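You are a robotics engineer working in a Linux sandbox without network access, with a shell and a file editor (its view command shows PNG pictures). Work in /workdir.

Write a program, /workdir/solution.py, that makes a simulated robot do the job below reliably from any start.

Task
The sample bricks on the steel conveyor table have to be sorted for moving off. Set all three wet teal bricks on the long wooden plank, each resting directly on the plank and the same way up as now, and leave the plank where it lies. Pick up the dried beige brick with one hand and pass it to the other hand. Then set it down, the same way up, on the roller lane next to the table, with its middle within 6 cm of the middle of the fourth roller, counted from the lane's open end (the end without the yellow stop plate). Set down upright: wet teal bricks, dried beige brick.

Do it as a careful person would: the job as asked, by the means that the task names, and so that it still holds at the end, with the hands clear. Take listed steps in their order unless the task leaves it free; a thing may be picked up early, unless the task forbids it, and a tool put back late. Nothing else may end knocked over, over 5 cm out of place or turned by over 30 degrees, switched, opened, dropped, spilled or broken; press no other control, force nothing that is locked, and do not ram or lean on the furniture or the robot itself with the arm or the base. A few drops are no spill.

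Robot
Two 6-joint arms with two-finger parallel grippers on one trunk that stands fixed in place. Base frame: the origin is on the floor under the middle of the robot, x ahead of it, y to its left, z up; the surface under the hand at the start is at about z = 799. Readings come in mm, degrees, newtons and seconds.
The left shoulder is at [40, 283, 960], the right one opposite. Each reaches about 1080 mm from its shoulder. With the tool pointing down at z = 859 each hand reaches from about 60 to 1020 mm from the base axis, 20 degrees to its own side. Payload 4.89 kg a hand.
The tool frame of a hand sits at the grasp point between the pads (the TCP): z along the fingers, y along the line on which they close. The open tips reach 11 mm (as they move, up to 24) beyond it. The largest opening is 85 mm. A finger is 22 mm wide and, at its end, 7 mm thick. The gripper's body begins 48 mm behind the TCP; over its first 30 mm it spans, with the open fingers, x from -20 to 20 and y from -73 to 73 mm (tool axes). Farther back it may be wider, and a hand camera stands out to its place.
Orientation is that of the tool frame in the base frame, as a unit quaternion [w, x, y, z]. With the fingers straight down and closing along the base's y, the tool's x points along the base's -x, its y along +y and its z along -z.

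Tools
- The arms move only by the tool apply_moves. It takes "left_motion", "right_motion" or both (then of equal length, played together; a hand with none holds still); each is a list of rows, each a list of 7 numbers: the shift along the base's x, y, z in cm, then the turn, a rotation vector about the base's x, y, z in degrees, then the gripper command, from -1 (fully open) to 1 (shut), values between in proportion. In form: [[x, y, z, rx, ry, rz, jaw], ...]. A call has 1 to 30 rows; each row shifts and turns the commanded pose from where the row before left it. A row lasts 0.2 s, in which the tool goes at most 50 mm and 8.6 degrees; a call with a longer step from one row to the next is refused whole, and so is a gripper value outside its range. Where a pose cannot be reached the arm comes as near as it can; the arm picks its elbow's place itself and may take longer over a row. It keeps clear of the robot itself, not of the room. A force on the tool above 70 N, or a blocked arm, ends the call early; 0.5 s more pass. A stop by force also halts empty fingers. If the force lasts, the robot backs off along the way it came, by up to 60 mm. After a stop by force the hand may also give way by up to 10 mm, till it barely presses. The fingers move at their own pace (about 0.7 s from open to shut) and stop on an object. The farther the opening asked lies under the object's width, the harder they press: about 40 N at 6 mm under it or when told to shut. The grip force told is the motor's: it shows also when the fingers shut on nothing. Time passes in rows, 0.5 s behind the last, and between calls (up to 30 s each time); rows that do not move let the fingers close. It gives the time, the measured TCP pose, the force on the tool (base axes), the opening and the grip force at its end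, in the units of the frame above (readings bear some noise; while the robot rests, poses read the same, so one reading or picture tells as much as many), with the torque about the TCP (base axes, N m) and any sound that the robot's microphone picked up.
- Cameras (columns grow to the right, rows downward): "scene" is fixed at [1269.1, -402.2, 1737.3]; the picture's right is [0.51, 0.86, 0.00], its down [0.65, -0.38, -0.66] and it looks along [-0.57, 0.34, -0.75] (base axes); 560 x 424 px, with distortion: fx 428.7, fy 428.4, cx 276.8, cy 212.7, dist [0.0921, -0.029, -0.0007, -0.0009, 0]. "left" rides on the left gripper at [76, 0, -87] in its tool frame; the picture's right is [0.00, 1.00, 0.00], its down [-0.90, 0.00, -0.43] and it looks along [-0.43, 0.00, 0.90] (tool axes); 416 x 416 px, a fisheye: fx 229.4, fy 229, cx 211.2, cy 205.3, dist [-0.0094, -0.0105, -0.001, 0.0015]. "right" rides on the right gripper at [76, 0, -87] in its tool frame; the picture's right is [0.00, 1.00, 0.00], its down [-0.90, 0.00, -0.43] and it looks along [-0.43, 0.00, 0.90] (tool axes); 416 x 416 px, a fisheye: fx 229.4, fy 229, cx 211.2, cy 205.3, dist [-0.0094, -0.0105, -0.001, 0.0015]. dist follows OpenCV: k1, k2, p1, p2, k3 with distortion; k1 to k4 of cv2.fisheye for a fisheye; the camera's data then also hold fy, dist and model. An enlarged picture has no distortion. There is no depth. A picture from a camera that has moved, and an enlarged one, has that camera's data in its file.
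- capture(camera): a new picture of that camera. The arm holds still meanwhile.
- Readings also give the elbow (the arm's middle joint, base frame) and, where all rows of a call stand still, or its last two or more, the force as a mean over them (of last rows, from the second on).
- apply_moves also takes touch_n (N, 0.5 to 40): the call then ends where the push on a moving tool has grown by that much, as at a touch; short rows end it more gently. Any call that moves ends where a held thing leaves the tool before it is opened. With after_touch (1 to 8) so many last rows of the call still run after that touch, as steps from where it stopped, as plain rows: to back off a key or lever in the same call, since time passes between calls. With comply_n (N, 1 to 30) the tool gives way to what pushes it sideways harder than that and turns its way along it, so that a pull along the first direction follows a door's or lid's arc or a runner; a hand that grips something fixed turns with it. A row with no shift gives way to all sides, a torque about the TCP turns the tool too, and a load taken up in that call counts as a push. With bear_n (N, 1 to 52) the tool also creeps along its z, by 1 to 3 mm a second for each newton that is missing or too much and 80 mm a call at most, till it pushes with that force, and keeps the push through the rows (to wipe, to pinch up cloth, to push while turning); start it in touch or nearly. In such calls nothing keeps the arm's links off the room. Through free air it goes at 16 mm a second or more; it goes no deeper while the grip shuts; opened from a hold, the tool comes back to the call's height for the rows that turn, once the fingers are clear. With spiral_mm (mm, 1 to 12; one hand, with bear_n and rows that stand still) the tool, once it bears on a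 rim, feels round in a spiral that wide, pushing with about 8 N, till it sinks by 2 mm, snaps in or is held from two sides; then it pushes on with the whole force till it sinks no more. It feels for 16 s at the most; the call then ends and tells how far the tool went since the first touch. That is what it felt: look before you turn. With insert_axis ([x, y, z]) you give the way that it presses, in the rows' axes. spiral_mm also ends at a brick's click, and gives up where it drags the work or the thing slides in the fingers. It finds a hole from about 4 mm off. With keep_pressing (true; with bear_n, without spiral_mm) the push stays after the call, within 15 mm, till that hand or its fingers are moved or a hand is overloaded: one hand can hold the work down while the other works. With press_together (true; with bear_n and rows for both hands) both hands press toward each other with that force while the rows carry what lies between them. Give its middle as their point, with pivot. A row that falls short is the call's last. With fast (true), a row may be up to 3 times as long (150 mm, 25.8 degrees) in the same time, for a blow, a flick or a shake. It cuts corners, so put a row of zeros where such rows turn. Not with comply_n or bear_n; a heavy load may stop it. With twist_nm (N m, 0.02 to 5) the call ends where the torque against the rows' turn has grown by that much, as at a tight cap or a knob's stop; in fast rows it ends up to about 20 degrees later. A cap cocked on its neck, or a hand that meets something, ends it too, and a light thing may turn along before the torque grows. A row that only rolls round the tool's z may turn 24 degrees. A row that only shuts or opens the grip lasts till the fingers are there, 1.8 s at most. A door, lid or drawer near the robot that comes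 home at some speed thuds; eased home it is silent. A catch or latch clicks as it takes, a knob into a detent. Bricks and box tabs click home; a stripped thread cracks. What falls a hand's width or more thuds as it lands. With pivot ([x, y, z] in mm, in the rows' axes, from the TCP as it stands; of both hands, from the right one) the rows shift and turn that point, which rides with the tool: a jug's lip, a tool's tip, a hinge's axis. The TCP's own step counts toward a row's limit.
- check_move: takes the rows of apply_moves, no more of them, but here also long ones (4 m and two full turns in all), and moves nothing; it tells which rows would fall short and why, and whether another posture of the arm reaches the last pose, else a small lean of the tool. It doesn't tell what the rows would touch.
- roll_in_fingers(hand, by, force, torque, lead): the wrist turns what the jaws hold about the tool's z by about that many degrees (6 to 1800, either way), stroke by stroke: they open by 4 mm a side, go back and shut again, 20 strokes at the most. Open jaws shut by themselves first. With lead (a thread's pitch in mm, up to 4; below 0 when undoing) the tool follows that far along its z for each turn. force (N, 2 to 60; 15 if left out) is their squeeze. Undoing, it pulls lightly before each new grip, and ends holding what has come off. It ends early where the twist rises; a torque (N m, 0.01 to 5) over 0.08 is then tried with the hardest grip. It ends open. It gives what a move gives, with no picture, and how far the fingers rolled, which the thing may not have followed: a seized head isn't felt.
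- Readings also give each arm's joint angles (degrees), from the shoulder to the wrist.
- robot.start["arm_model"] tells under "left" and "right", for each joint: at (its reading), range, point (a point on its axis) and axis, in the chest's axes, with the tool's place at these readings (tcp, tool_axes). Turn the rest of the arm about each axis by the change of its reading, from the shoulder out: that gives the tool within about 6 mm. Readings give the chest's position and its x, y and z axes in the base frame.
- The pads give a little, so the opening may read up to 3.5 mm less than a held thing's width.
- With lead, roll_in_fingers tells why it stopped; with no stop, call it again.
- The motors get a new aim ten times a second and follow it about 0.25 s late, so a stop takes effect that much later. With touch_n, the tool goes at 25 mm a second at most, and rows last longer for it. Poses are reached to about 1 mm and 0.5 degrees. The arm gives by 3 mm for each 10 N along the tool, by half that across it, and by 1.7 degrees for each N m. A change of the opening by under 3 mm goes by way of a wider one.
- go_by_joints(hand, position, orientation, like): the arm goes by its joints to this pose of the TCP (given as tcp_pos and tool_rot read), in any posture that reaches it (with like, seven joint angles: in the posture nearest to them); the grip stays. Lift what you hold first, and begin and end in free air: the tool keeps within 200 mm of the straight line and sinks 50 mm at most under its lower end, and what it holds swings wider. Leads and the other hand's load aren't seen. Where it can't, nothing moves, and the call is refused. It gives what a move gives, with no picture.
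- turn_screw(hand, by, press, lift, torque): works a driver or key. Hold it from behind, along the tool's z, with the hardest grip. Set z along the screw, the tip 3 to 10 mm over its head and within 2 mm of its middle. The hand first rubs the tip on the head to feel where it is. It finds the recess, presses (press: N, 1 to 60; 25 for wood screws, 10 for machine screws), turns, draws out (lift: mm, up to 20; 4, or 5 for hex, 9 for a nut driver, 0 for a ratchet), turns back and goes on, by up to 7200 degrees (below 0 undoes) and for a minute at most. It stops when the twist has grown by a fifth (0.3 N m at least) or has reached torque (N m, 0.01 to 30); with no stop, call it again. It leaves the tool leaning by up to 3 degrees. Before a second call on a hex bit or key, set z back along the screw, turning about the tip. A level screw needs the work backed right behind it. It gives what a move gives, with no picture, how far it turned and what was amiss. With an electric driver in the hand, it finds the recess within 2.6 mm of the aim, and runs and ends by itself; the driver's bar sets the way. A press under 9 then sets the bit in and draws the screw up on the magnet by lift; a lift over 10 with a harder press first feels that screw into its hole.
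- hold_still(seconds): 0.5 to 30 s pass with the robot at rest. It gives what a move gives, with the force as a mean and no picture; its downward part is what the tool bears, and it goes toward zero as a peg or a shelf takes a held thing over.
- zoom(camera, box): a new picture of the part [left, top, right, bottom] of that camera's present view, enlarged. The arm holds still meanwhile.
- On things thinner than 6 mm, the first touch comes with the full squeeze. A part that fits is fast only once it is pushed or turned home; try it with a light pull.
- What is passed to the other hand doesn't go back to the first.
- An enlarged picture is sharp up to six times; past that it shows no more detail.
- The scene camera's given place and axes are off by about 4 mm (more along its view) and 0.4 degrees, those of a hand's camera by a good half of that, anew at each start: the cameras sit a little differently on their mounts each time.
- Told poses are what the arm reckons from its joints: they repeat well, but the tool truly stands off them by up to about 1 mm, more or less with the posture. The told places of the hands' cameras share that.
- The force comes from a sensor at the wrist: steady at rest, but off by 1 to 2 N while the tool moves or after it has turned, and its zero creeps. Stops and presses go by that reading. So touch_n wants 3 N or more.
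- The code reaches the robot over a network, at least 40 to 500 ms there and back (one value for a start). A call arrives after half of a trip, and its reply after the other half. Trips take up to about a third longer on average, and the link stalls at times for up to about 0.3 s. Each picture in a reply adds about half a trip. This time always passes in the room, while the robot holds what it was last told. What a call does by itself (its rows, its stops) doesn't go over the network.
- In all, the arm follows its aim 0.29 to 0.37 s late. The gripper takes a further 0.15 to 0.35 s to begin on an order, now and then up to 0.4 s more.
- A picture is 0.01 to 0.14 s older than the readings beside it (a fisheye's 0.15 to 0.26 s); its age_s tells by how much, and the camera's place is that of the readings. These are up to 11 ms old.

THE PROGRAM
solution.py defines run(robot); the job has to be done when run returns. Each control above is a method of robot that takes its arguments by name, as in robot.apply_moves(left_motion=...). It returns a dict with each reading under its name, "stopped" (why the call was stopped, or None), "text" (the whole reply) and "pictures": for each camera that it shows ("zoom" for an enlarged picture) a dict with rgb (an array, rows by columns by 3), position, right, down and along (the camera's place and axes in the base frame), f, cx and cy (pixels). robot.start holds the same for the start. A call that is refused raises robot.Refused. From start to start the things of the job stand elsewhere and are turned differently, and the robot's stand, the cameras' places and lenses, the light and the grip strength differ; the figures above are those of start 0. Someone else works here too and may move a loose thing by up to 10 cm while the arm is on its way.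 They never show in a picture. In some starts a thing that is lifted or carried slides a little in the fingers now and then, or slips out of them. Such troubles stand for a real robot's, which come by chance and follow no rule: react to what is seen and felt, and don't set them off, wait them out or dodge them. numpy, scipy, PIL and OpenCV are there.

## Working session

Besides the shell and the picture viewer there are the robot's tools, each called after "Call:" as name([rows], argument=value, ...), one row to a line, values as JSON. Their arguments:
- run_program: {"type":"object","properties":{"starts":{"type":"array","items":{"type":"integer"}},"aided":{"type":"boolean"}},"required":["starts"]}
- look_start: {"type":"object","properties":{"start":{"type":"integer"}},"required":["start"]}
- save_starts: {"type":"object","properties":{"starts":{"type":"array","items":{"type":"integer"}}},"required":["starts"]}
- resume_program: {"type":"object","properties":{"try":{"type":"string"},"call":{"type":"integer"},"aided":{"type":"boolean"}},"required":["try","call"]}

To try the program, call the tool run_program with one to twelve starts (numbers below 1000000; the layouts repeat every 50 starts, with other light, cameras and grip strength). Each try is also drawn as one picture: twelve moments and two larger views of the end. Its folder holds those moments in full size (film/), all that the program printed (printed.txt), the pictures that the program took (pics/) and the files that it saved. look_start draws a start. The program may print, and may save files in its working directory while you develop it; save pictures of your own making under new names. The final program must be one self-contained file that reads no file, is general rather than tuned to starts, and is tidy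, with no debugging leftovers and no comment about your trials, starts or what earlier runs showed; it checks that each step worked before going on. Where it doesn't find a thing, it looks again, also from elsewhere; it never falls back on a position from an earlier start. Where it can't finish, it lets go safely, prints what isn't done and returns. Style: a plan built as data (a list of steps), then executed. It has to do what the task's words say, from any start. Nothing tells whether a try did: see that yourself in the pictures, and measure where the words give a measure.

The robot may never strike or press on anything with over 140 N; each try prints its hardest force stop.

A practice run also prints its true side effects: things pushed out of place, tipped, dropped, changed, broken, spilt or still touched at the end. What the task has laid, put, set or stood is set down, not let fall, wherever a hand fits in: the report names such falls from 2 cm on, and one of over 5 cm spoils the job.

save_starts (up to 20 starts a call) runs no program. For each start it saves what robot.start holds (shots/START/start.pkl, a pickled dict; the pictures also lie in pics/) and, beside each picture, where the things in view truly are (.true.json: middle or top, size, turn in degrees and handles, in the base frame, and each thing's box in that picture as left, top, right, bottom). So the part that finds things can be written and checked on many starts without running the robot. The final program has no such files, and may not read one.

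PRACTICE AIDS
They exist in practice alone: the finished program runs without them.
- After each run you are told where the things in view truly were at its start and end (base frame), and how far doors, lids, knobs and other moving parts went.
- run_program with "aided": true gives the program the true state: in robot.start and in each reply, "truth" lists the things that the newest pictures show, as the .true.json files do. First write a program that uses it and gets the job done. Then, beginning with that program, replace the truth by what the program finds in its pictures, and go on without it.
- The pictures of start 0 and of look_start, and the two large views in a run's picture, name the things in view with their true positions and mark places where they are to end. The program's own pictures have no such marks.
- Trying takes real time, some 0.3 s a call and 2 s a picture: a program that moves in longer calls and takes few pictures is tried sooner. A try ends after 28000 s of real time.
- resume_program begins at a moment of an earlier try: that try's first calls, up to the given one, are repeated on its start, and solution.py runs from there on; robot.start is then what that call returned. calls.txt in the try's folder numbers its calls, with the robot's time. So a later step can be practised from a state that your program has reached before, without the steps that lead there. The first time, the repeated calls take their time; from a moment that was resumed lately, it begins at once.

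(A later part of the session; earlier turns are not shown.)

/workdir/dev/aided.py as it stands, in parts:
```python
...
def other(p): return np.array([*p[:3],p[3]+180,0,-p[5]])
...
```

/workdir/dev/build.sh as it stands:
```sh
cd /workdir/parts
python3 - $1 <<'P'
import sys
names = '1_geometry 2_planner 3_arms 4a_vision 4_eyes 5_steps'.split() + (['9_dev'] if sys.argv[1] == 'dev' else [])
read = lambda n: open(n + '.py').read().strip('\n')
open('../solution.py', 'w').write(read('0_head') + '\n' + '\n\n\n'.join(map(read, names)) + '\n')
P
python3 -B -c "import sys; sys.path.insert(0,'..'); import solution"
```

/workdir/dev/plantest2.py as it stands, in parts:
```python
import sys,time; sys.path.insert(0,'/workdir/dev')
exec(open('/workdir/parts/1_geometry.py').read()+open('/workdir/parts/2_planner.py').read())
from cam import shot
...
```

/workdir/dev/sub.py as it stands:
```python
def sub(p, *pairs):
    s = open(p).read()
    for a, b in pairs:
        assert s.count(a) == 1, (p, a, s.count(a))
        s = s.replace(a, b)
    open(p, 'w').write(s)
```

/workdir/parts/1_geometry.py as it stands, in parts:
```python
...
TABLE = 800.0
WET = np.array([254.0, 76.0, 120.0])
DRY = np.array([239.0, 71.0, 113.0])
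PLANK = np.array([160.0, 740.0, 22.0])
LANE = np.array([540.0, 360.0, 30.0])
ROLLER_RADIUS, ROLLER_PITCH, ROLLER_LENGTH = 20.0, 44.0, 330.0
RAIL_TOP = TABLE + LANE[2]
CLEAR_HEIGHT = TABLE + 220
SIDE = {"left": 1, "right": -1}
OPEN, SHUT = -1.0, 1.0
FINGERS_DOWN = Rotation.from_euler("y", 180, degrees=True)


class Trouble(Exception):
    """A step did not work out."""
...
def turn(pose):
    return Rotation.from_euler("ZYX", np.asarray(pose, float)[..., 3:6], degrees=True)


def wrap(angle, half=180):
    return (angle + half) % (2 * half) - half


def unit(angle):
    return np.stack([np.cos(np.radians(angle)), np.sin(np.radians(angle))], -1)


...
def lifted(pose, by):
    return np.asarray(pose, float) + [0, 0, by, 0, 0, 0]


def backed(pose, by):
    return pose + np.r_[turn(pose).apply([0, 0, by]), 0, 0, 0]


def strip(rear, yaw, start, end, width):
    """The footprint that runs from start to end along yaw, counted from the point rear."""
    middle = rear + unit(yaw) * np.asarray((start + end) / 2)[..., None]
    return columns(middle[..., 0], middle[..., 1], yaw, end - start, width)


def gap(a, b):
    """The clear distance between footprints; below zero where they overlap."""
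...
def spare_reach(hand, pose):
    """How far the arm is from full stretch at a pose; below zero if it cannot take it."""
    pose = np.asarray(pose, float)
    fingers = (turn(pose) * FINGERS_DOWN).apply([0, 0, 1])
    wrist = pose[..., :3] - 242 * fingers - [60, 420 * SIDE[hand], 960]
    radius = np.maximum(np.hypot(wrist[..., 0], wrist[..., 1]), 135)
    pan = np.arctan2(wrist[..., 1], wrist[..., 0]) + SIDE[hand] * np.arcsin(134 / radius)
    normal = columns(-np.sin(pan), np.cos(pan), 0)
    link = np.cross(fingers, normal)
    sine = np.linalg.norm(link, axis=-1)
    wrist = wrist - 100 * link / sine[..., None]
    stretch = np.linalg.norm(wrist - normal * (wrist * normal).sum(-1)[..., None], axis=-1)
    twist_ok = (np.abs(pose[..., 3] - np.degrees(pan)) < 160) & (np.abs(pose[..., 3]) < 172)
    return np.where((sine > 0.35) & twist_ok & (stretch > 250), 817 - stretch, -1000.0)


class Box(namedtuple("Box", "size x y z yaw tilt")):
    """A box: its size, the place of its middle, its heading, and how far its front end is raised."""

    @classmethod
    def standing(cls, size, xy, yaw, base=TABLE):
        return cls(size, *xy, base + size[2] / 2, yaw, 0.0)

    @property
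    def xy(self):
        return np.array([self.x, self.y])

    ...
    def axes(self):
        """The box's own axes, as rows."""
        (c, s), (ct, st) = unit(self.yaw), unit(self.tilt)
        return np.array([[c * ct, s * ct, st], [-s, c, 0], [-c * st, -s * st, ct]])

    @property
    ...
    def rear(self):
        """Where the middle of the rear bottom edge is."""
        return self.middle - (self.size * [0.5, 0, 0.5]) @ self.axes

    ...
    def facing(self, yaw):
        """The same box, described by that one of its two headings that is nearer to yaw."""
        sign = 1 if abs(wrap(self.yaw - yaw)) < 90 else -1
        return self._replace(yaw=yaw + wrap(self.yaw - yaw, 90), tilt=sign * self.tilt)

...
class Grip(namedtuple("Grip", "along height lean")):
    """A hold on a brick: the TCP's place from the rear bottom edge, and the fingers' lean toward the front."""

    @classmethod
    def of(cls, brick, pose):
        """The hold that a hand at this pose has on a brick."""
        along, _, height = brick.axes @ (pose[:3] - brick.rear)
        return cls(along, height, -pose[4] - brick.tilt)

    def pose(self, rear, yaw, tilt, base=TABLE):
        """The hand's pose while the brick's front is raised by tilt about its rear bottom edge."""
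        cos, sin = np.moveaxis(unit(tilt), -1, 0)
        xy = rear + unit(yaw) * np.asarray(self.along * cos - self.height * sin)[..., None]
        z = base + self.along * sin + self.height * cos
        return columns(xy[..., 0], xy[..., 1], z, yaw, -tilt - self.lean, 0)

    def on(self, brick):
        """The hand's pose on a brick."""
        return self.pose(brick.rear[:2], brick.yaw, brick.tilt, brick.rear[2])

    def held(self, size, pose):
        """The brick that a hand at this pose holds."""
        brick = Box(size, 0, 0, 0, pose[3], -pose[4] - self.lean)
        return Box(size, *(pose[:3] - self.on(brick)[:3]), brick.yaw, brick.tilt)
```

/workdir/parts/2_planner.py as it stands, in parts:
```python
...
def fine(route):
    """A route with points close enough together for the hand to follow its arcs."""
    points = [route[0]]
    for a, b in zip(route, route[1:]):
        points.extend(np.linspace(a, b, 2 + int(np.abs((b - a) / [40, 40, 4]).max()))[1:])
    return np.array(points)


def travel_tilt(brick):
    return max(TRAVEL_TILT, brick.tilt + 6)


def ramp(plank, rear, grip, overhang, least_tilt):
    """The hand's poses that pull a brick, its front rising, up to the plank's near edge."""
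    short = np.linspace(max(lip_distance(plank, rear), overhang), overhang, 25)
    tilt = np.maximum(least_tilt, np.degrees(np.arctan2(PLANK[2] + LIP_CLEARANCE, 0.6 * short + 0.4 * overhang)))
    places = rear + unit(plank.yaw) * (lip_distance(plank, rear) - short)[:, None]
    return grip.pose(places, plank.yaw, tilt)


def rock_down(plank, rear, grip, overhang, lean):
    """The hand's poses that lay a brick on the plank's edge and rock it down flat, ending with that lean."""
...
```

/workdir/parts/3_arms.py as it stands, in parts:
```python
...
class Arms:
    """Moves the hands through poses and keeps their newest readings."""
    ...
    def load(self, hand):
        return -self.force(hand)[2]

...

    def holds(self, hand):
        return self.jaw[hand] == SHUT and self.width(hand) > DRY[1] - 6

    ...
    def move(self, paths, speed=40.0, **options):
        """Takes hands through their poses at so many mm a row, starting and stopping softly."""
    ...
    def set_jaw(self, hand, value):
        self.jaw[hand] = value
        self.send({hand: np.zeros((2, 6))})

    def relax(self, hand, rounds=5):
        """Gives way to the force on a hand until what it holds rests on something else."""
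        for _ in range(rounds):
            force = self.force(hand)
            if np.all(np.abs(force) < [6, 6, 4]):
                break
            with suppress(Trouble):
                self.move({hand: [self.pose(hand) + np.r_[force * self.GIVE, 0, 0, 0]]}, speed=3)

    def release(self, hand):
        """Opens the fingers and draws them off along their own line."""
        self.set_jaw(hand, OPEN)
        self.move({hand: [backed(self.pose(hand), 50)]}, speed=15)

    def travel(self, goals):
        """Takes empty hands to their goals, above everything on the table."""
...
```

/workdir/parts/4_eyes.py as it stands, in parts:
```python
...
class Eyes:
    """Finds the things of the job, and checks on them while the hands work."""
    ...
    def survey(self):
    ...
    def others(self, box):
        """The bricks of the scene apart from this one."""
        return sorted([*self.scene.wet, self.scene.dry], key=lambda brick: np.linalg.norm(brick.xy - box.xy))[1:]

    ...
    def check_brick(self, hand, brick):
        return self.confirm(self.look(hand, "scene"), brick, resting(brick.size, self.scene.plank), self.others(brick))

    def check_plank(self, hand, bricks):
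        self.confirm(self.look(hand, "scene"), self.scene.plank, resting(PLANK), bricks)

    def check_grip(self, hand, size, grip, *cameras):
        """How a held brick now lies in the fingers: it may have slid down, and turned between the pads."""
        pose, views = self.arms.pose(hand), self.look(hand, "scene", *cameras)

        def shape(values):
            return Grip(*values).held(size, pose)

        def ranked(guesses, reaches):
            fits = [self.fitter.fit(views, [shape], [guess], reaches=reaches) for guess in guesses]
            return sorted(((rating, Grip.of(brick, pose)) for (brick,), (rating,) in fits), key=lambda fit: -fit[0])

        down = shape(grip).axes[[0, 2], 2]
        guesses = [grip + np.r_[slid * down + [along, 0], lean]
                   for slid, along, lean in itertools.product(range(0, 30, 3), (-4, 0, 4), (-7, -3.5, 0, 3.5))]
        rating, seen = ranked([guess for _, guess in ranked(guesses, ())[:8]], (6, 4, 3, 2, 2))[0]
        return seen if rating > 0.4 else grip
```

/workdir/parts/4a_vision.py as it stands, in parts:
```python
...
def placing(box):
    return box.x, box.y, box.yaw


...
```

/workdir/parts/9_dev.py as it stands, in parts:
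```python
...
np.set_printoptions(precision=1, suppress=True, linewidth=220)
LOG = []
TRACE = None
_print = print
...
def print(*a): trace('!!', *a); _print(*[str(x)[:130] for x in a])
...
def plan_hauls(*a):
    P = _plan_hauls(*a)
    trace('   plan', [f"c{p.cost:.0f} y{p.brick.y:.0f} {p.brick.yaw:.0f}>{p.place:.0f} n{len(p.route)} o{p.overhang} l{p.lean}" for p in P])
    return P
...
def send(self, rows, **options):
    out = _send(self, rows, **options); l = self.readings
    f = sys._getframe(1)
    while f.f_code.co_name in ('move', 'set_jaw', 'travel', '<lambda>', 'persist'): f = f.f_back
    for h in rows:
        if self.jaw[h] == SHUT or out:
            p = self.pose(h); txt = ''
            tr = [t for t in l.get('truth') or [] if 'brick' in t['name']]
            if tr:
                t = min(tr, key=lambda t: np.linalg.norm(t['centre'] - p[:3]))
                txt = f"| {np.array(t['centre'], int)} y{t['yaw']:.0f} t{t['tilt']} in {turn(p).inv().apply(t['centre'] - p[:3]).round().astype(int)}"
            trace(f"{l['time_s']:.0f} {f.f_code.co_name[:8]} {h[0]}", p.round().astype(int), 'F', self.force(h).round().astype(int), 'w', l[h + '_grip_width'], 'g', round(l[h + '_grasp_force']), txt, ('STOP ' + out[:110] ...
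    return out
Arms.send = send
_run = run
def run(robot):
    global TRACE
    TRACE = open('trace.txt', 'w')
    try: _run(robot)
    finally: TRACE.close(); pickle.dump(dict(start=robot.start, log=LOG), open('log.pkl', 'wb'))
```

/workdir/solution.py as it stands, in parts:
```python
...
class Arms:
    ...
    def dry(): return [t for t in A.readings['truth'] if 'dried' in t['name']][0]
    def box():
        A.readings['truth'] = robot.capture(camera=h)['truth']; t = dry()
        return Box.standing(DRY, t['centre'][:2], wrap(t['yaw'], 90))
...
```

View /workdir/dev/v.png

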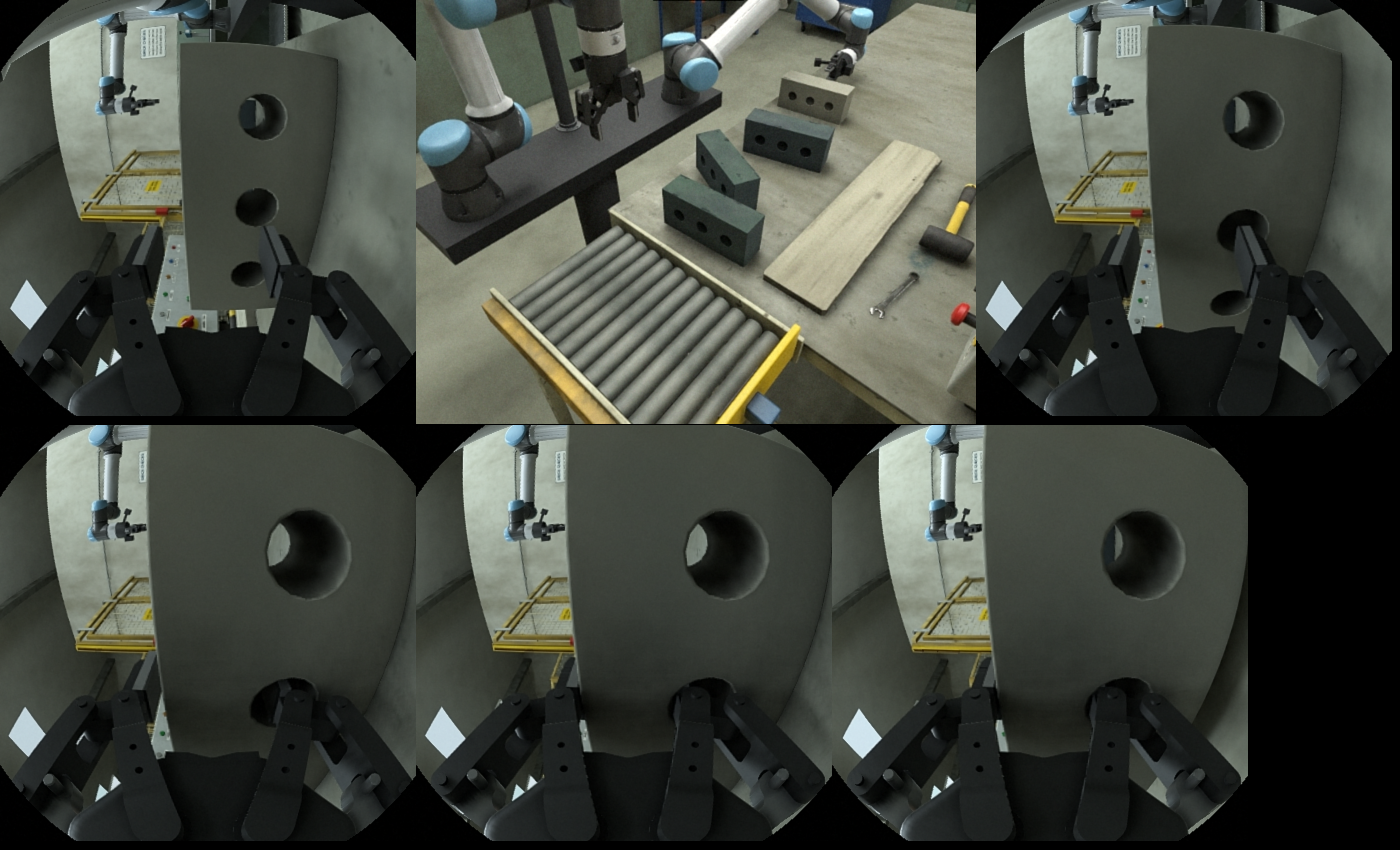

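```bash
cd /workdir; python3 - <<'E'
import sys,re; sys.path.insert(0,'dev')
from sub import sub
sub('parts/1_geometry.py',
('''DRY = np.array([239.0, 71.0, 113.0])
''','''DRY = np.array([239.0, 71.0, 113.0])
WEB = 41.6  # from the dried brick's top down to a finger that bears in its middle hole
'''),
('''OPEN, SHUT = -1.0, 1.0
''','''OPEN, SHUT = -1.0, 1.0
WIDEST, FINGER_PLAY = 85.0, 16.0
'''),
('''    twist_ok = (np.abs(pose[..., 3] - np.degrees(pan)) < 160) & (np.abs(pose[..., 3]) < 172)
    return np.where((sine > 0.35) & twist_ok & (stretch > 250), 817 - stretch, -1000.0)
''','''    twist_ok = (np.abs(pose[..., 3] - np.degrees(pan)) < 160) & (np.abs(pose[..., 3]) < 172)
    wrist_ok = (sine > 0.35) & (shoulder[2] + wrist[..., 2] > TABLE + 90)
    return np.where(twist_ok & wrist_ok & (stretch > 250), 817 - stretch, -1000.0)
'''),
('''    wrist = pose[..., :3] - 242 * fingers - [60, 420 * SIDE[hand], 960]
''','''    shoulder = 60, 420 * SIDE[hand], 960
    wrist = pose[..., :3] - 242 * fingers - shoulder
'''),
('''class Box(namedtuple("Box", "size x y z yaw tilt")):
    """A box: its size, the place of its middle, its heading, and how far its front end is raised."""
''','''class Box(namedtuple("Box", "size x y z yaw tilt roll", defaults=(0.0, 0.0))):
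    """A box: its size, the place of its middle, its heading, and how far its front end and left side are raised."""
'''),
("return cls(size, *xy, base + size[2] / 2, yaw, 0.0)","return cls(size, *xy, base + size[2] / 2, yaw)"),
('''        (c, s), (ct, st) = unit(self.yaw), unit(self.tilt)
        return np.array([[c * ct, s * ct, st], [-s, c, 0], [-c * st, -s * st, ct]])
''','''        (c, s), (ct, st), (cr, sr) = unit([self.yaw, self.tilt, self.roll])
        leaning = np.array([[ct, 0, st], [-st * sr, cr, ct * sr], [-st * cr, -sr, ct * cr]])
        return leaning @ np.array([[c, s, 0], [-s, c, 0], [0, 0, 1]])
'''),
("tilt=sign * self.tilt)","tilt=sign * self.tilt, roll=sign * self.roll)"),
('''    """A hold on a brick: the TCP's place from the rear bottom edge, and the fingers' lean toward the front."""
''','''    """A hold from above: the TCP's place from the rear bottom edge, and the fingers' lean toward the front."""
'''),
('''        return Box(size, *(pose[:3] - self.on(brick)[:3]), brick.yaw, brick.tilt)
''','''        return Box(size, *(pose[:3] - self.on(brick)[:3]), brick.yaw, brick.tilt)

    def width(self, size):
        return size[1]

    def depth(self, size):
        return size[2] - self.height

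    def slips(self, brick):
        """What the hold may have become: the brick may have slid down, and turned between the pads."""
        down = brick.axes[[0, 2], 2]
        return [self + np.r_[slid * down + [along, 0], lean]
                for slid, along, lean in itertools.product(range(0, 30, 3), (-4, 0, 4), (-7, -3.5, 0, 3.5))]


class Hook(namedtuple("Hook", "across yaw roll")):
    """A hold from the side, with one finger in a brick's middle hole and the other one on its top:
    how far the TCP is to the left of the brick's middle, and how the hand is turned against the brick."""

    lean = 0.0

    @classmethod
    def of(cls, brick, pose):
        return cls(brick.axes[1] @ (pose[:3] - brick.middle), pose[3] - brick.yaw, pose[5] - brick.roll)

    def on(self, brick):
        place = brick.middle + np.array([0, self.across, (brick.size[2] - WEB) / 2]) @ brick.axes
        return np.r_[place, brick.yaw + self.yaw, -brick.tilt, brick.roll + self.roll]

    def held(self, size, pose):
        angles = pose[3] - self.yaw, -pose[4], pose[5] - self.roll
        return Box(size, *(pose[:3] - self.on(Box(size, 0, 0, 0, *angles))[:3]), *angles)

    def width(self, size):
        return WEB

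    def depth(self, size):
        return size[1] / 2 - abs(self.across)

    def slips(self, brick):
        return [self + np.array([slid * np.sign(self.across), yaw, roll])
                for slid, yaw, roll in itertools.product(range(0, 21, 3), (-4, 0, 4), (-5, 0, 5))]
'''))
sub('parts/3_arms.py',
("self.width(hand) > DRY[1] - 6","self.width(hand) > WEB - 6"),
('''    def relax(self''','''    def open_around(self, hand, width):
        self.set_jaw(hand, max(OPEN, SHUT - 2 * (width + FINGER_PLAY) / WIDEST))

    def relax(self'''),
('''        """Opens the fingers and draws them off along their own line."""
        self.set_jaw(hand, OPEN)
        self.move({hand: [backed(self.pose(hand), 50)]}, speed=15)
''','''        """Loosens the fingers and draws them off along their own line; a little higher, as an unloaded arm sinks."""
        if self.jaw[hand] == SHUT:
            self.open_around(hand, self.width(hand))
        self.move({hand: [lifted(backed(self.pose(hand), 55), 4)]}, speed=12)
        self.jaw[hand] = OPEN
'''))
sub('parts/4_eyes.py',
('''        """How a held brick now lies in the fingers: it may have slid down, and turned between the pads."""
''','''        """How a held brick now lies in the fingers."""
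'''),
("return Grip(*values).held(size, pose)","return grip._make(values).held(size, pose)"),
("(rating, Grip.of(brick, pose))","(rating, grip.of(brick, pose))"),
('''        down = shape(grip).axes[[0, 2], 2]
        guesses = [grip + np.r_[slid * down + [along, 0], lean]
                   for slid, along, lean in itertools.product(range(0, 30, 3), (-4, 0, 4), (-7, -3.5, 0, 3.5))]
        rating, seen = ranked([guess for _, guess in ranked(guesses, ())[:8]], (6, 4, 3, 2, 2))[0]
''','''        likely = [guess for _, guess in ranked(grip.slips(shape(grip)), ())[:8]]
        rating, seen = ranked(likely, (6, 4, 3, 2, 2))[0]
'''))
E
cat > parts/5_steps.py <<'E'
# ---------------------------------------------------------------- the job
# The dried brick is pinched from above beside its middle, so that there is room for both hands.
# The fingers point at its middle, and it is carried tilted so that it hangs straight below them.
# Fingers too weak for that carry it by its middle hole instead, each hand from its own side.

HANG = Grip(along=100.0, height=94.0, lean=27.0)
HOOKS = {"left": Hook(across=25.0, yaw=0.0, roll=-90.0), "right": Hook(across=-26.0, yaw=0.0, roll=90.0)}
WEAK_SQUEEZE, MOST_PINCHES = 27.0, 3
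CARRY_GAP = 22.0
LEAST_DEPTH = 11.0
PARKED = [520, 450, 1250, 0, 0, 0]
# An arm gives under load: a hand aims higher as it takes weight on, and lower as it sheds it.
LIFT_SAG = 6.0
SWING_SAG = {"left": -3.0, "right": 5.0}


def hanging(xy, yaw, tilt, lowest, roll=0.0):
    """The dried brick with its front end lowered by tilt."""
    brick = Box(DRY, *xy, 0, yaw, -tilt, roll)
    return brick._replace(z=lowest - brick.bottom)


class Job:
    """What is known of the job's state, and the steps that take it further."""

    def __init__(self, robot):
        self.arms = Arms(robot)
        self.eyes = Eyes(robot, self.arms)
        self.scene = None
        self.known_table = np.zeros((0, 2))
        self.grips = {}
        self.squeeze, self.pinches = np.inf, 0
        self.weak = self.passed = self.set_down = False

    @property
    def loaded(self):
        return [brick for brick in self.scene.wet if brick.bottom > TABLE + PLANK[2] / 2]

    @property
    def delivered(self):
        return self.set_down and np.linalg.norm(self.scene.dry.xy - self.scene.roller) < 40

    @property
    def carrier(self):
        """The left hand picks the dried brick up; once it has been passed on, only the right one does."""
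        return "right" if self.passed else "left"

    @property
    def aisle(self):
        """Up to this x the dried brick's middle can go, turned any way, past the plank and the bricks on it."""
        return min(box.corners[:, 0].min() for box in (*self.scene.wet, self.scene.plank)) - 165

    def look_over(self):
        """Finds all things anew. The table is known to reach as far as they have been seen to stand on it."""
        scene = self.scene = self.eyes.survey()
        corners = np.vstack([box.corners[:, :2] for box in (*scene.wet, scene.plank)])
        beside_lane = scene.lane.corners[:, 0].min(), scene.plank.y
        points = np.vstack([self.known_table, corners, scene.dry.corners[:, :2].clip([-np.inf, corners[:, 1].min()]),
                            beside_lane])
        self.known_table = np.array([points.min(0), points.max(0)])
        if not self.passed:
            self.weak |= self.squeeze < WEAK_SQUEEZE or self.pinches >= MOST_PINCHES

    # -- holding

    def take_hold(self, hand, brick, grip):
        """Closes a hand on a resting brick, looking at it twice on the way. Returns the brick as last seen."""
        self.arms.travel({hand: backed(grip.on(brick), 130)})
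        brick = self.eyes.check_brick(hand, brick)
        self.arms.move({hand: [backed(grip.on(brick), 55)]})
        brick = self.eyes.check_brick(hand, brick)
        self.close_on(hand, brick, grip)
        return brick

    def close_on(self, hand, brick, grip):
        self.arms.open_around(hand, grip.width(brick.size))
        self.arms.move({hand: [backed(grip.on(brick), 40), grip.on(brick)]}, speed=5, touch_n=7)
        self.arms.set_jaw(hand, SHUT)
        if abs(self.arms.width(hand) - grip.width(brick.size)) > 5:
            raise Trouble("the fingers did not close on the brick")
        self.grips[hand], self.squeeze = grip, self.arms.squeeze(hand)

    def require_load(self, hand, least):
        if not self.arms.holds(hand) or self.arms.load(hand) < least:
            raise Trouble("the brick no longer hangs in the hand")

    def check_grip(self, hand, size, least_depth, *cameras):
        grip = self.grips[hand] = self.eyes.check_grip(hand, size, self.grips[hand], *cameras)
        if grip.depth(size) < least_depth:
            raise Trouble("the brick has slid to the finger tips and needs a new grip")
        return grip

    def persist(self, hand, size, motion):
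        """Makes a motion with a held brick. A slide in the fingers stops it; it goes on with the grip as it is then."""
        for _ in range(5):
            with suppress(Trouble):
                return motion(self.grips[hand])
            self.require_load(hand, 0)
            self.check_grip(hand, size, -np.inf)
        raise Trouble("the hand keeps being stopped")

    def put_down(self, hand):
        self.arms.relax(hand, rounds=25)
        self.arms.release(hand)
        self.grips.pop(hand, None)

    def let_go(self):
        """Draws empty hands off first, then sets down what is still held."""
        arms = self.arms
        holders = sorted(filter(arms.holds, SIDE), key=arms.load)
        for hand in [hand for hand in SIDE if hand not in holders] + holders:
            with suppress(Trouble):
                if hand in holders[-1:]:
                    self.level(hand)
                    self.put_down(hand)
                elif arms.jaw[hand] != OPEN or arms.pose(hand)[2] < CLEAR_HEIGHT + 100:
                    arms.release(hand)
        self.grips.clear()

    def level(self, hand):
        """Turns a hooked brick upright."""
        if isinstance(self.grips.get(hand), Hook):
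            brick = self.held(hand)
            with suppress(Trouble):
                self.arms.move({hand: [self.grips[hand].on(brick._replace(roll=0))]}, speed=8)

    # -- the wet bricks

    def load_wet_brick(self):
        """Wheels one more wet brick up to the plank and over its edge, and rocks it down onto it."""
        scene, arms, hand = self.scene, self.arms, "left"
        waiting = [brick for brick in scene.wet if brick.bottom < TABLE + PLANK[2] / 2]
        plan = plan_hauls(waiting, self.loaded, scene.plank, [scene.dry, scene.lane], self.known_table + [[-3], [0]])
        if not plan:
            raise Trouble("no way leads to a free place on the plank")
        haul, tilt = plan[0], travel_tilt(plan[0].brick)
        brick = self.take_hold(hand, haul.brick, haul.grip)

        rise = np.linspace(brick.tilt, tilt, 5)
        arms.move({hand: [lifted(haul.grip.pose(brick.rear[:2], brick.yaw, t), min(t, 5)) for t in rise]}, speed=7)
        self.require_load(hand, 8)
        way = fine(haul.route + np.r_[brick.rear[:2] - haul.route[0, :2], 0])
        for leg in np.array_split(way, math.ceil(len(way) / 14)):
            arms.move({hand: self.grips[hand].pose(leg[:, :2], leg[:, 2], tilt)}, speed=14)
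            self.require_load(hand, 8)
            grip = self.check_grip(hand, WET, LEAST_DEPTH)

        self.eyes.check_plank(hand, [*self.eyes.others(brick), grip.held(WET, arms.pose(hand))])
        arms.move({hand: ramp(scene.plank, way[-1, :2], grip, haul.overhang, tilt)}, speed=12)
        self.require_load(hand, 8)
        arms.move({hand: rock_down(scene.plank, way[-1, :2], grip, haul.overhang, haul.lean)}, speed=7)
        self.put_down(hand)

    # -- the dried brick

    def held(self, hand):
        return self.grips[hand].held(DRY, self.arms.pose(hand))

    def carry(self, hand, xy, yaw, lowest, least_depth, speed=12, roll=0):
        """Takes the hanging brick to a place, and looks at the grip after each leg of the way."""
        brick = self.held(hand)
        legs = math.ceil(np.linalg.norm(np.r_[xy - brick.xy, 4 * (yaw - brick.yaw), 1]) / 320)
        for *place, heading in np.linspace(placing(brick), [*xy, yaw], legs + 1)[1:]:
            self.persist(hand, DRY, lambda grip: self.arms.move(
                {hand: [grip.on(hanging(place, heading, grip.lean, lowest, roll))]}, speed))
            self.require_load(hand, 16)
            self.check_grip(hand, DRY, least_depth)

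    def carry_to_aisle(self):
        brick = self.held("left")
        self.carry("left", (min(brick.x, self.aisle), brick.y), brick.yaw, TABLE + CARRY_GAP, 3)

    def join_in(self, grip, yaw):
        """Closes the right hand on the brick that the left one holds. Returns the brick as last seen."""
        pose = grip.on(self.held("left").facing(yaw))
        self.arms.travel({"right": backed(pose, 130)})
        self.arms.move({"right": [backed(pose, 55)]})
        self.require_load("left", 16)
        self.check_grip("left", DRY, -3, "right")
        brick = self.held("left").facing(yaw)
        self.close_on("right", brick, grip)
        return brick

    def leave_to_right(self):
        """The left hand gives up the weight, lets go and draws off."""
        arms = self.arms
        arms.relax("left")
        self.require_load("right", 14)
        arms.open_around("left", arms.width("left"))
        del self.grips["left"]
        self.require_load("right", 16)
        self.passed = True
        pose = arms.pose("left")
        for goal, speed in ((lifted(backed(pose, 55), 3), 10), (lifted(backed(pose, 130), 30), 25), (PARKED, 40)):
            self.persist("right", DRY, lambda _: arms.move({"left": [goal]}, speed))
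        arms.jaw["left"] = OPEN
        self.check_grip("right", DRY, 0)

    def carry_over_rail(self, roll=0):
        """Takes the brick along the aisle to the lane, and raises it above the lane's rail."""
        brick, lane = self.held("right"), self.scene.lane
        self.carry("right", (brick.x, min(brick.y, lane.y + 340)), 0, RAIL_TOP, 0, roll=roll)
        self.carry("right", (brick.x, min(brick.y, lane.y + 250)), 0, RAIL_TOP + CARRY_GAP, 4, roll=roll)

    # -- the dried brick, pinched from above

    def pinch_dried_brick(self):
        hand, wanted = self.carrier, 0 if self.passed else -90
        options = []
        for yaw in (wrap(self.scene.dry.yaw), wrap(self.scene.dry.yaw + 180)):
            brick = self.scene.dry.facing(yaw)
            poses = HANG.on(brick), backed(HANG.on(brick), 130), HANG.on(hanging(brick.xy, yaw, HANG.lean, RAIL_TOP))
            if spare_reach(hand, poses).min() > 16:
                camera = strip(brick.xy, yaw, -170, 0, 80)
                crowded = min(gap(camera, other.footprint) for other in self.scene.wet) < 10
                options.append((crowded, abs(yaw - wanted), yaw))
        self.set_down, self.pinches = False, self.pinches + 1
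        if not options:
            raise Trouble("the dried brick is out of reach")
        brick = self.take_hold(hand, self.scene.dry.facing(min(options)[2]), HANG)
        rise = [HANG.on(hanging(brick.xy, brick.yaw, t, TABLE + LIFT_SAG)) for t in np.linspace(0, HANG.lean, 7)]
        self.arms.move({hand: rise}, speed=6)
        self.carry(hand, brick.xy, brick.yaw, TABLE + CARRY_GAP, 0, speed=3)

    def swing_over(self, brick):
        """Both hands turn the brick about its middle, till it hangs straight below the right one."""
        angles = np.linspace(0, -self.arms.pose("right")[4], 13)
        swings = Rotation.from_rotvec(angles[:, None] * brick.axes[1], degrees=True)
        paths = {}
        for hand in SIDE:
            pose = self.arms.pose(hand)
            places = brick.middle + swings.apply(pose[:3] - brick.middle)
            places[:, 2] += SWING_SAG[hand] * angles / (2 * HANG.lean)
            paths[hand] = np.c_[places, (swings * turn(pose)).as_euler("ZYX", degrees=True)]
        self.arms.move(paths, speed=14)

    def pass_pinched_brick(self):
        """The hands meet low over the free front of the table, hold the brick together, and swing it over."""
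        self.carry_to_aisle()
        self.carry("left", (min(self.aisle, 560), self.scene.lane.y + 400), -90, RAIL_TOP, 3)
        brick = self.join_in(HANG, 90)
        self.persist("right", DRY, lambda _: self.swing_over(brick))
        self.leave_to_right()

    def set_pinched_brick(self):
        """Sets the brick's low end on the rollers, and then lowers the other one."""
        def over_goal(tilt):
            return self.scene.roller + [DRY[0] / 2 + 4 - unit(tilt) @ [DRY[0], -DRY[2]] / 2, 0]

        self.carry_over_rail()
        self.carry("right", over_goal(self.grips["right"].lean), 0, RAIL_TOP + CARRY_GAP, -np.inf)
        self.carry("right", over_goal(self.grips["right"].lean), 0, TABLE + 12, -np.inf, speed=4)
        grip = self.grips["right"]
        tilts = np.linspace(grip.lean, 0, 7)
        self.arms.move({"right": [grip.on(hanging(over_goal(t), 0, t, TABLE + 2)) for t in tilts]}, speed=6)
        self.put_down("right")
        self.set_down = True

    # -- the dried brick, hooked by its middle hole

    def can_hook(self):
        """Whether a level hand can get at the brick's side."""
        hand, brick = self.carrier, self.scene.dry.facing(0)
        pose, room = HOOKS[hand].on(brick), strip(brick.xy, brick.yaw + 90 * SIDE[hand], 0, 450, 200)
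        return (abs(brick.yaw) < 30 and spare_reach(hand, [pose, backed(pose, 130)]).min() > 16
                and all(gap(room, box.footprint) > 0 for box in (*self.scene.wet, self.scene.plank)))

    def turn_dried_brick(self):
        """Slides the brick round on the table, bearing a part of its weight."""
        hand, grip = self.carrier, Grip(DRY[0] / 2, DRY[2] - GRIP_DEPTH, 0)
        brick = self.take_hold(hand, self.scene.dry.facing(0), grip)
        clear = brick._replace(x=min(brick.x, self.aisle + 20, 560))
        y, yaw = (self.scene.lane.y + 270, 15) if self.passed else (np.clip(brick.y, 380, 600), 0)
        way = brick, clear, clear._replace(y=y, yaw=yaw)
        self.arms.move({hand: [lifted(grip.on(box), LIFT_SAG) for box in way]}, speed=10)
        self.put_down(hand)

    def hook_dried_brick(self):
        self.set_down = False
        brick = self.take_hold(self.carrier, self.scene.dry.facing(0), HOOKS[self.carrier])
        self.carry(self.carrier, brick.xy, brick.yaw, TABLE + CARRY_GAP, 0, speed=3)

    def pass_hooked_brick(self):
        """The brick is offered leaning toward the right hand, which keeps that arm's wrist off the table."""
        self.carry_to_aisle()
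        self.carry("left", (min(self.aisle, 520), 250), 0, TABLE + 45, 0, roll=-12)
        self.join_in(HOOKS["right"], 0)
        self.leave_to_right()

    def set_hooked_brick(self):
        """The brick leans on the way, so that the hand never points along the axes of the arm's own joints."""
        self.carry_over_rail(roll=-25)
        self.carry("right", self.scene.roller, 0, RAIL_TOP + CARRY_GAP, -np.inf, roll=-15)
        self.carry("right", self.scene.roller, 0, TABLE + 12, -np.inf, speed=6)
        self.put_down("right")
        self.set_down = True


Step = namedtuple("Step", "what action is_done")

WET_STEPS = [
    Step("set the first wet brick on the plank", Job.load_wet_brick, lambda job: len(job.loaded) >= 1),
    Step("set the second wet brick on the plank", Job.load_wet_brick, lambda job: len(job.loaded) >= 2),
    Step("set the third wet brick on the plank", Job.load_wet_brick, lambda job: len(job.loaded) >= 3),
]
PLAN = WET_STEPS + [
    Step("pick up the dried brick", Job.pinch_dried_brick, lambda job: job.grips or job.delivered),
    Step("pass the dried brick to the other hand", Job.pass_pinched_brick, lambda job: job.passed),
    Step("set the dried brick on the fourth roller", Job.set_pinched_brick, lambda job: job.delivered),
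]
PLAN_FOR_WEAK_FINGERS = WET_STEPS + [
    Step("turn the dried brick", Job.turn_dried_brick, lambda job: job.grips or job.delivered or job.can_hook()),
    Step("pick up the dried brick", Job.hook_dried_brick, lambda job: job.grips or job.delivered),
    Step("pass the dried brick to the other hand", Job.pass_hooked_brick, lambda job: job.passed),
    Step("set the dried brick on the fourth roller", Job.set_hooked_brick, lambda job: job.delivered),
]
MOST_TURNS, MOST_SETBACKS = 40, 9


def run(robot):
    job, to_do, setbacks = Job(robot), PLAN, Counter()
    for _ in range(MOST_TURNS):
        try:
            if not job.grips:
                job.look_over()
            to_do = [step for step in (PLAN_FOR_WEAK_FINGERS if job.weak else PLAN) if not step.is_done(job)]
            if not to_do:
                return
            to_do[0].action(job)
        except (Trouble, robot.Refused) as trouble:
            print(f"While trying to {to_do[0].what}: {trouble}")
            job.let_go()
            setbacks[to_do[0]] += 1
            if setbacks[to_do[0]] == MOST_SETBACKS:
                break
    job.let_go()
    print("Not done:", "; ".join(step.what for step in to_do))
E
python3 - <<'E'
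import sys,re; sys.path.insert(0,'dev')
from sub import sub
sub('parts/3_arms.py',('''    def holds(self''','''    def squeeze(self, hand):
        return self.readings[f"{hand}_grasp_force"]

    def holds(self'''))
sub('parts/9_dev.py',
("    if t:\n        T = Box","    if t and isinstance(g, Hook):\n        B = g.held(size, p); txt = f\"err {B.middle - t['centre']} yaw {wrap(B.yaw - t['yaw'], 90):.1f} roll {B.roll:.1f}/{t['tilt']}\"\n    elif t:\n        T = Box"),
("STOP ' + out[:110]) if out else '')","STOP ' + out[:110]) if out else '')\n        JOINTS.append((l['time_s'], h, l[h + '_joint angles'], self.pose(h)))"),
("if self.jaw[h] == SHUT or out:","if self.jaw[h] != OPEN or out:"),
("LOG = []\n","LOG = []; JOINTS = []\nFORCE_HOOK = False\n"),
("log=LOG)","log=LOG, joints=JOINTS)"),
("_run = run\n","_init = Job.__init__\ndef init(self, robot):\n    _init(self, robot); self.weak = FORCE_HOOK\nJob.__init__ = init\n_run = run\n"),
("'set_jaw', 'travel'","'set_jaw', 'open_around', 'travel'"))
E
sh dev/build.sh dev; sed -i 's/^FORCE_HOOK = False/FORCE_HOOK = True/' solution.py; sed -n '124,132p' runs/019_start52/calls.txt
```

```text
124 231.0 s apply_moves
125 236.2 s apply_moves
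126 237.7 s apply_moves
127 239.3 s apply_moves
128 241.7 s apply_moves
129 243.7 s apply_moves
130 247.4 s apply_moves
131 247.5 s capture
132 247.6 s capture
```

Call:
resume_program(try="019_start52", call=130, aided=true)

```text
start 52: the program ran to its end; ended at 417 s after 96 calls; force stops 0; side effects: none; picture: runs/023_start52/film.png
truly, at the start (base frame, mm): wet brick middle [587.0, 424.0, 860.0], turned 0.0 degrees; wooden plank middle [830.0, 425.0, 811.0], turned 0.0 degrees; wet brick middle [672.0, -43.0, 860.0], turned 19.0 degrees; wet brick middle [589.0, 255.0, 860.0], turned -16.0 degrees; dried brick middle [624.0, 696.0, 856.0], turned -104.0 degrees; roller lane top [570.0, -330.0, 800.0], turned -90.0 degrees; second lane roller middle [519.0, -330.0, 780.0], turned to 0.0 degrees (shut 0.0, open 360.0); third lane roller middle [563.0, -330.0, 780.0], turned to 0.0 degrees (shut 0.0, open 360.0); first lane roller middle [475.0, -330.0, 780.0], turned to 0.0 degrees (shut 0.0, open 360.0); fourth lane roller middle [607.0, -330.0, 780.0], turned to 0.0 degrees (shut 0.0, open 360.0); fifth lane roller middle [651.0, -330.0, 780.0], turned to 0.0 degrees (shut 0.0, open 360.0); sixth lane roller middle [695.0, -330.0, 780.0], turned to 0.0 degrees (shut 0.0, open 360.0); seventh lane roller middle [739.0, -330.0, 780.0], turned to 0.0 degrees (shut 0.0, open 360.0)
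truly, at the end (base frame, mm): wet brick middle [810.0, 423.0, 882.0], turned 0.0 degrees; wooden plank middle [831.0, 425.0, 811.0], turned 0.0 degrees; wet brick middle [808.0, 137.0, 882.0], turned 0.0 degrees; wet brick middle [807.0, 288.0, 882.0], turned -1.0 degrees; dried brick middle [613.0, -330.0, 856.0], turned 180.0 degrees; first lane roller middle [475.0, -330.0, 780.0], turned to -0.0 degrees (shut 0.0, open 360.0)
truly, parts that move: second lane roller turns from 0 (shut) to 360 (open) degrees: 0 at the start, 0 to 0 on the way, -0 at the end; third lane roller turns from 0 (shut) to 360 (open) degrees: 0 at the start, 0 to 0 on the way, -0 at the end; first lane roller turns from 0 (shut) to 360 (open) degrees: 0 at the start, 0 to 0 on the way, -0 at the end; fourth lane roller turns from 0 (shut) to 360 (open) degrees: 0 at the start, 0 to 0 on the way, -0 at the end; fifth lane roller turns from 0 (shut) to 360 (open) degrees: 0 at the start, 0 to 0 on the way, -0 at the end; sixth lane roller turns from 0 (shut) to 360 (open) degrees: 0 at the start, 0 to 0 on the way, -0 at the end; seventh lane roller turns from 0 (shut) to 360 (open) degrees: 0 at the start, 0 to 0 on the way, -0 at the end; start button slides from 0 (shut) to 5 (open) mm: -0 at the start, -0 to -0 on the way, -0 at the end
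```

```bash
cd /workdir; r=$(ls -d runs/023*); echo $r; sed 's/  */ /g' $r/trace.txt | cut -c1-200
```

```text
runs/023_start52
256 survey [808.3 137.8 882. ] y-0 e1 | [807.2 288.7 882. ] y-1 e1 | [810.3 423.5 882. ] y-0 e1 | [623.5 697.5 856.5] y77 e2 | [833.4 425.8 811. ] y-0 e75 r4 [ 612. -328.] F0 [-4 -2 -1] [0 0 0]
274 close_on l [624 697 888 77 0 0] F [ 2 -2 2] w 71.0 g 22 | [624 696 856] y-104 t0 in [ -1 0 -32] 
281 turn_dri l [534 661 891 48 0 1] F [ 4 7 -12] w 72.9 g 23 | [535 662 856] y-129 t0 in [ 2 0 -35] 
287 turn_dri l [534 600 893 1 0 0] F [ 6 4 -3] w 75.1 g 23 | [538 601 856] y-171 t0 in [ 4 0 -37] 
288 relax l [534 600 893 1 0 0] F [-1 -3 5] w 75.1 g 23 | [538 601 856] y-171 t0 in [ 4 1 -37] 
290 relax l [534 600 893 1 0 0] F [ 2 -1 -4] w 75.1 g 22 | [538 601 856] y-171 t0 in [ 4 1 -37] 
306 survey [807.9 137.4 882. ] y-1 e0 | [807.2 288.2 882. ] y-1 e0 | [810.6 423.2 882. ] y-1 e1 | [537.9 602. 856.5] y9 e1 | [834.1 425.3 811. ] y0 e75 r4 [ 612. -328.] F0 [ 0 -1 0] [-1 0 0]
320 close_on l [526 682 892 9 0 -90] F [ 8 -2 -1] w 58.5 g 0 | [538 601 856] y-171 t0 in [ 0 36 -82] 
324 close_on l [535 626 892 8 0 -90] F [0 0 0] w 58.5 g 0 | [538 601 856] y-171 t0 in [ -1 36 -25] 
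326 close_on l [535 626 892 8 0 -90] F [-1 0 0] w 41.4 g 23 | [538 601 856] y-171 t0 in [ -1 36 -25] 
329 carry l [534 626 914 9 0 -90] F [ 0 0 -31] w 41.4 g 23 | [538 601 879] y-171 t1 in [ 0 35 -25] 
 grip left [ 25.3 -0.2 -90.4] err [ 0.4 -0.1 -0.6] yaw 0.1 roll 0.6/1
331 carry l [510 626 915 9 0 -91] F [ 0 0 -30] w 41.4 g 23 | [514 601 879] y-170 t0 in [ 0 36 -25] 
 grip left [ 25. -0.9 -90.8] err [ 0.3 0.4 -0.2] yaw -0.3 roll 0.2/0
336 carry l [ 512 457 937 4 0 -103] F [ 1 0 -31] w 41.4 g 23 | [514 425 908] y-175 t12 in [ 0 36 -25] 
 grip left [ 24.5 0.5 -90.7] err [-0.2 0.9 -0.6] yaw -1.4 roll -12.1/12
342 carry l [ 514 282 937 0 0 -103] F [ 1 0 -31] w 41.4 g 23 | [514 250 908] y-179 t12 in [ 0 35 -25] 
 grip left [ 25. -0.2 -90.6] err [ 0.4 0.2 -0.8] yaw -0.3 roll -12.2/12
 grip left [ 25.1 -0.5 -91.2] err [ 0.7 1.2 -0.8] yaw -0.0 roll -11.5/12
351 close_on r [515 179 959 0 0 78] F [0 1 1] w 58.1 g 0 | [514 250 908] y-179 t12 in [ -1 -35 -80] 
354 close_on r [515 233 948 1 0 78] F [0 0 0] w 58.1 g 0 | [514 250 908] y-179 t12 in [ -1 -36 -25] 
357 close_on r [514 232 948 1 0 79] F [0 0 0] w 41.4 g 23 | [514 250 908] y-179 t12 in [ 0 -35 -25] 
359 relax l [ 514 282 931 0 0 -104] F [ 3 1 -11] w 41.4 g 23 | [514 250 903] y-179 t13 in [ 0 35 -25] 
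360 relax l [ 514 282 929 0 0 -104] F [ 1 3 -2] w 41.4 g 22 | [514 249 901] y-179 t13 in [ -1 35 -26] 
364 leave_to l [ 515 282 928 0 0 -103] F [0 0 0] w 57.7 g 0 | [514 251 902] y-179 t13 in [ -1 33 -25] 
366 leave_to l [ 515 336 915 0 0 -103] F [ 1 -1 0] w 57.7 g 0 | [514 251 902] y-179 t13 in [ -2 32 -80] 
368 leave_to l [ 514 409 929 0 0 -103] F [1 0 0] w 57.7 g 0 | [514 251 902] y-179 t13 in [ -1 62 -148] 
372 leave_to l [ 520 450 1251 0 0 0] F [-4 3 2] w 57.7 g 0 | [514 251 902] y-179 t13 in [ -6 -199 -348] 
 grip right [-26.1 0.1 89.3] err [ 0.3 0.5 -0.1] yaw -0.1 roll -11.8/13
378 carry r [515 3 940 0 0 65] F [ 0 0 -24] w 41.4 g 22 | [515 11 897] y180 t26 in [ 0 -35 -25] 
 grip right [-24.9 0.1 89. ] err [-0.2 0.1 0.1] yaw -0.4 roll -24.4/26
382 carry r [514 -86 967 1 0 65] F [ 0 0 -30] w 41.4 g 23 | [514 -79 924] y-180 t26 in [ 0 -36 -25] 
 grip right [-25. 0.3 89.3] err [-0.1 -0.5 -0. ] yaw 0.3 roll -24.7/26
388 carry r [ 613 -344 958 0 0 74] F [ 0 0 -31] w 41.4 g 23 | [ 613 -329 917] y180 t16 in [ 0 -36 -25] 
 grip right [-25. 0.1 88.8] err [-0.4 0.4 0.3] yaw -0.2 roll -14.6/16
394 carry r [ 612 -353 904 0 0 89] F [ 0 1 -30] w 41.4 g 23 | [ 613 -328 868] y180 t2 in [ 1 -35 -26] 
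 grip right [-25.4 0.3 88.6] err [0.3 0.2 0.2] yaw -0.2 roll 0.5/2
396 relax r [ 612 -354 895 0 0 89] F [ 0 1 -30] w 41.4 g 23 | [ 613 -328 858] y180 t2 in [ 0 -36 -26] 
398 relax r [ 612 -355 892 0 0 90] F [ 1 -7 -1] w 41.4 g 23 | [ 613 -330 856] y180 t0 in [ 1 -36 -25] 
399 relax r [ 612 -355 892 0 0 90] F [ 2 -2 2] w 41.4 g 23 | [ 613 -330 856] y180 t0 in [ 1 -36 -25] 
403 release r [ 613 -356 891 1 0 89] F [0 0 0] w 57.7 g 0 | [ 613 -330 856] y180 t0 in [ 0 -35 -27] 
405 release r [ 613 -410 890 1 0 89] F [-1 1 0] w 57.7 g 0 | [ 613 -330 856] y180 t0 in [ 1 -32 -80] 
417 survey [808.3 136.7 882. ] y-1 e0 | [807.8 287.8 882. ] y-1 e1 | [810.8 423. 882. ] y-1 e1 | [ 612.1 -332.1 856.5] y-0 e2 | [833.9 424.9 811. ] y-0 e75 r4 [ 612. -328.] F0 [-8 1 1] [ 0 -1 -1]
```

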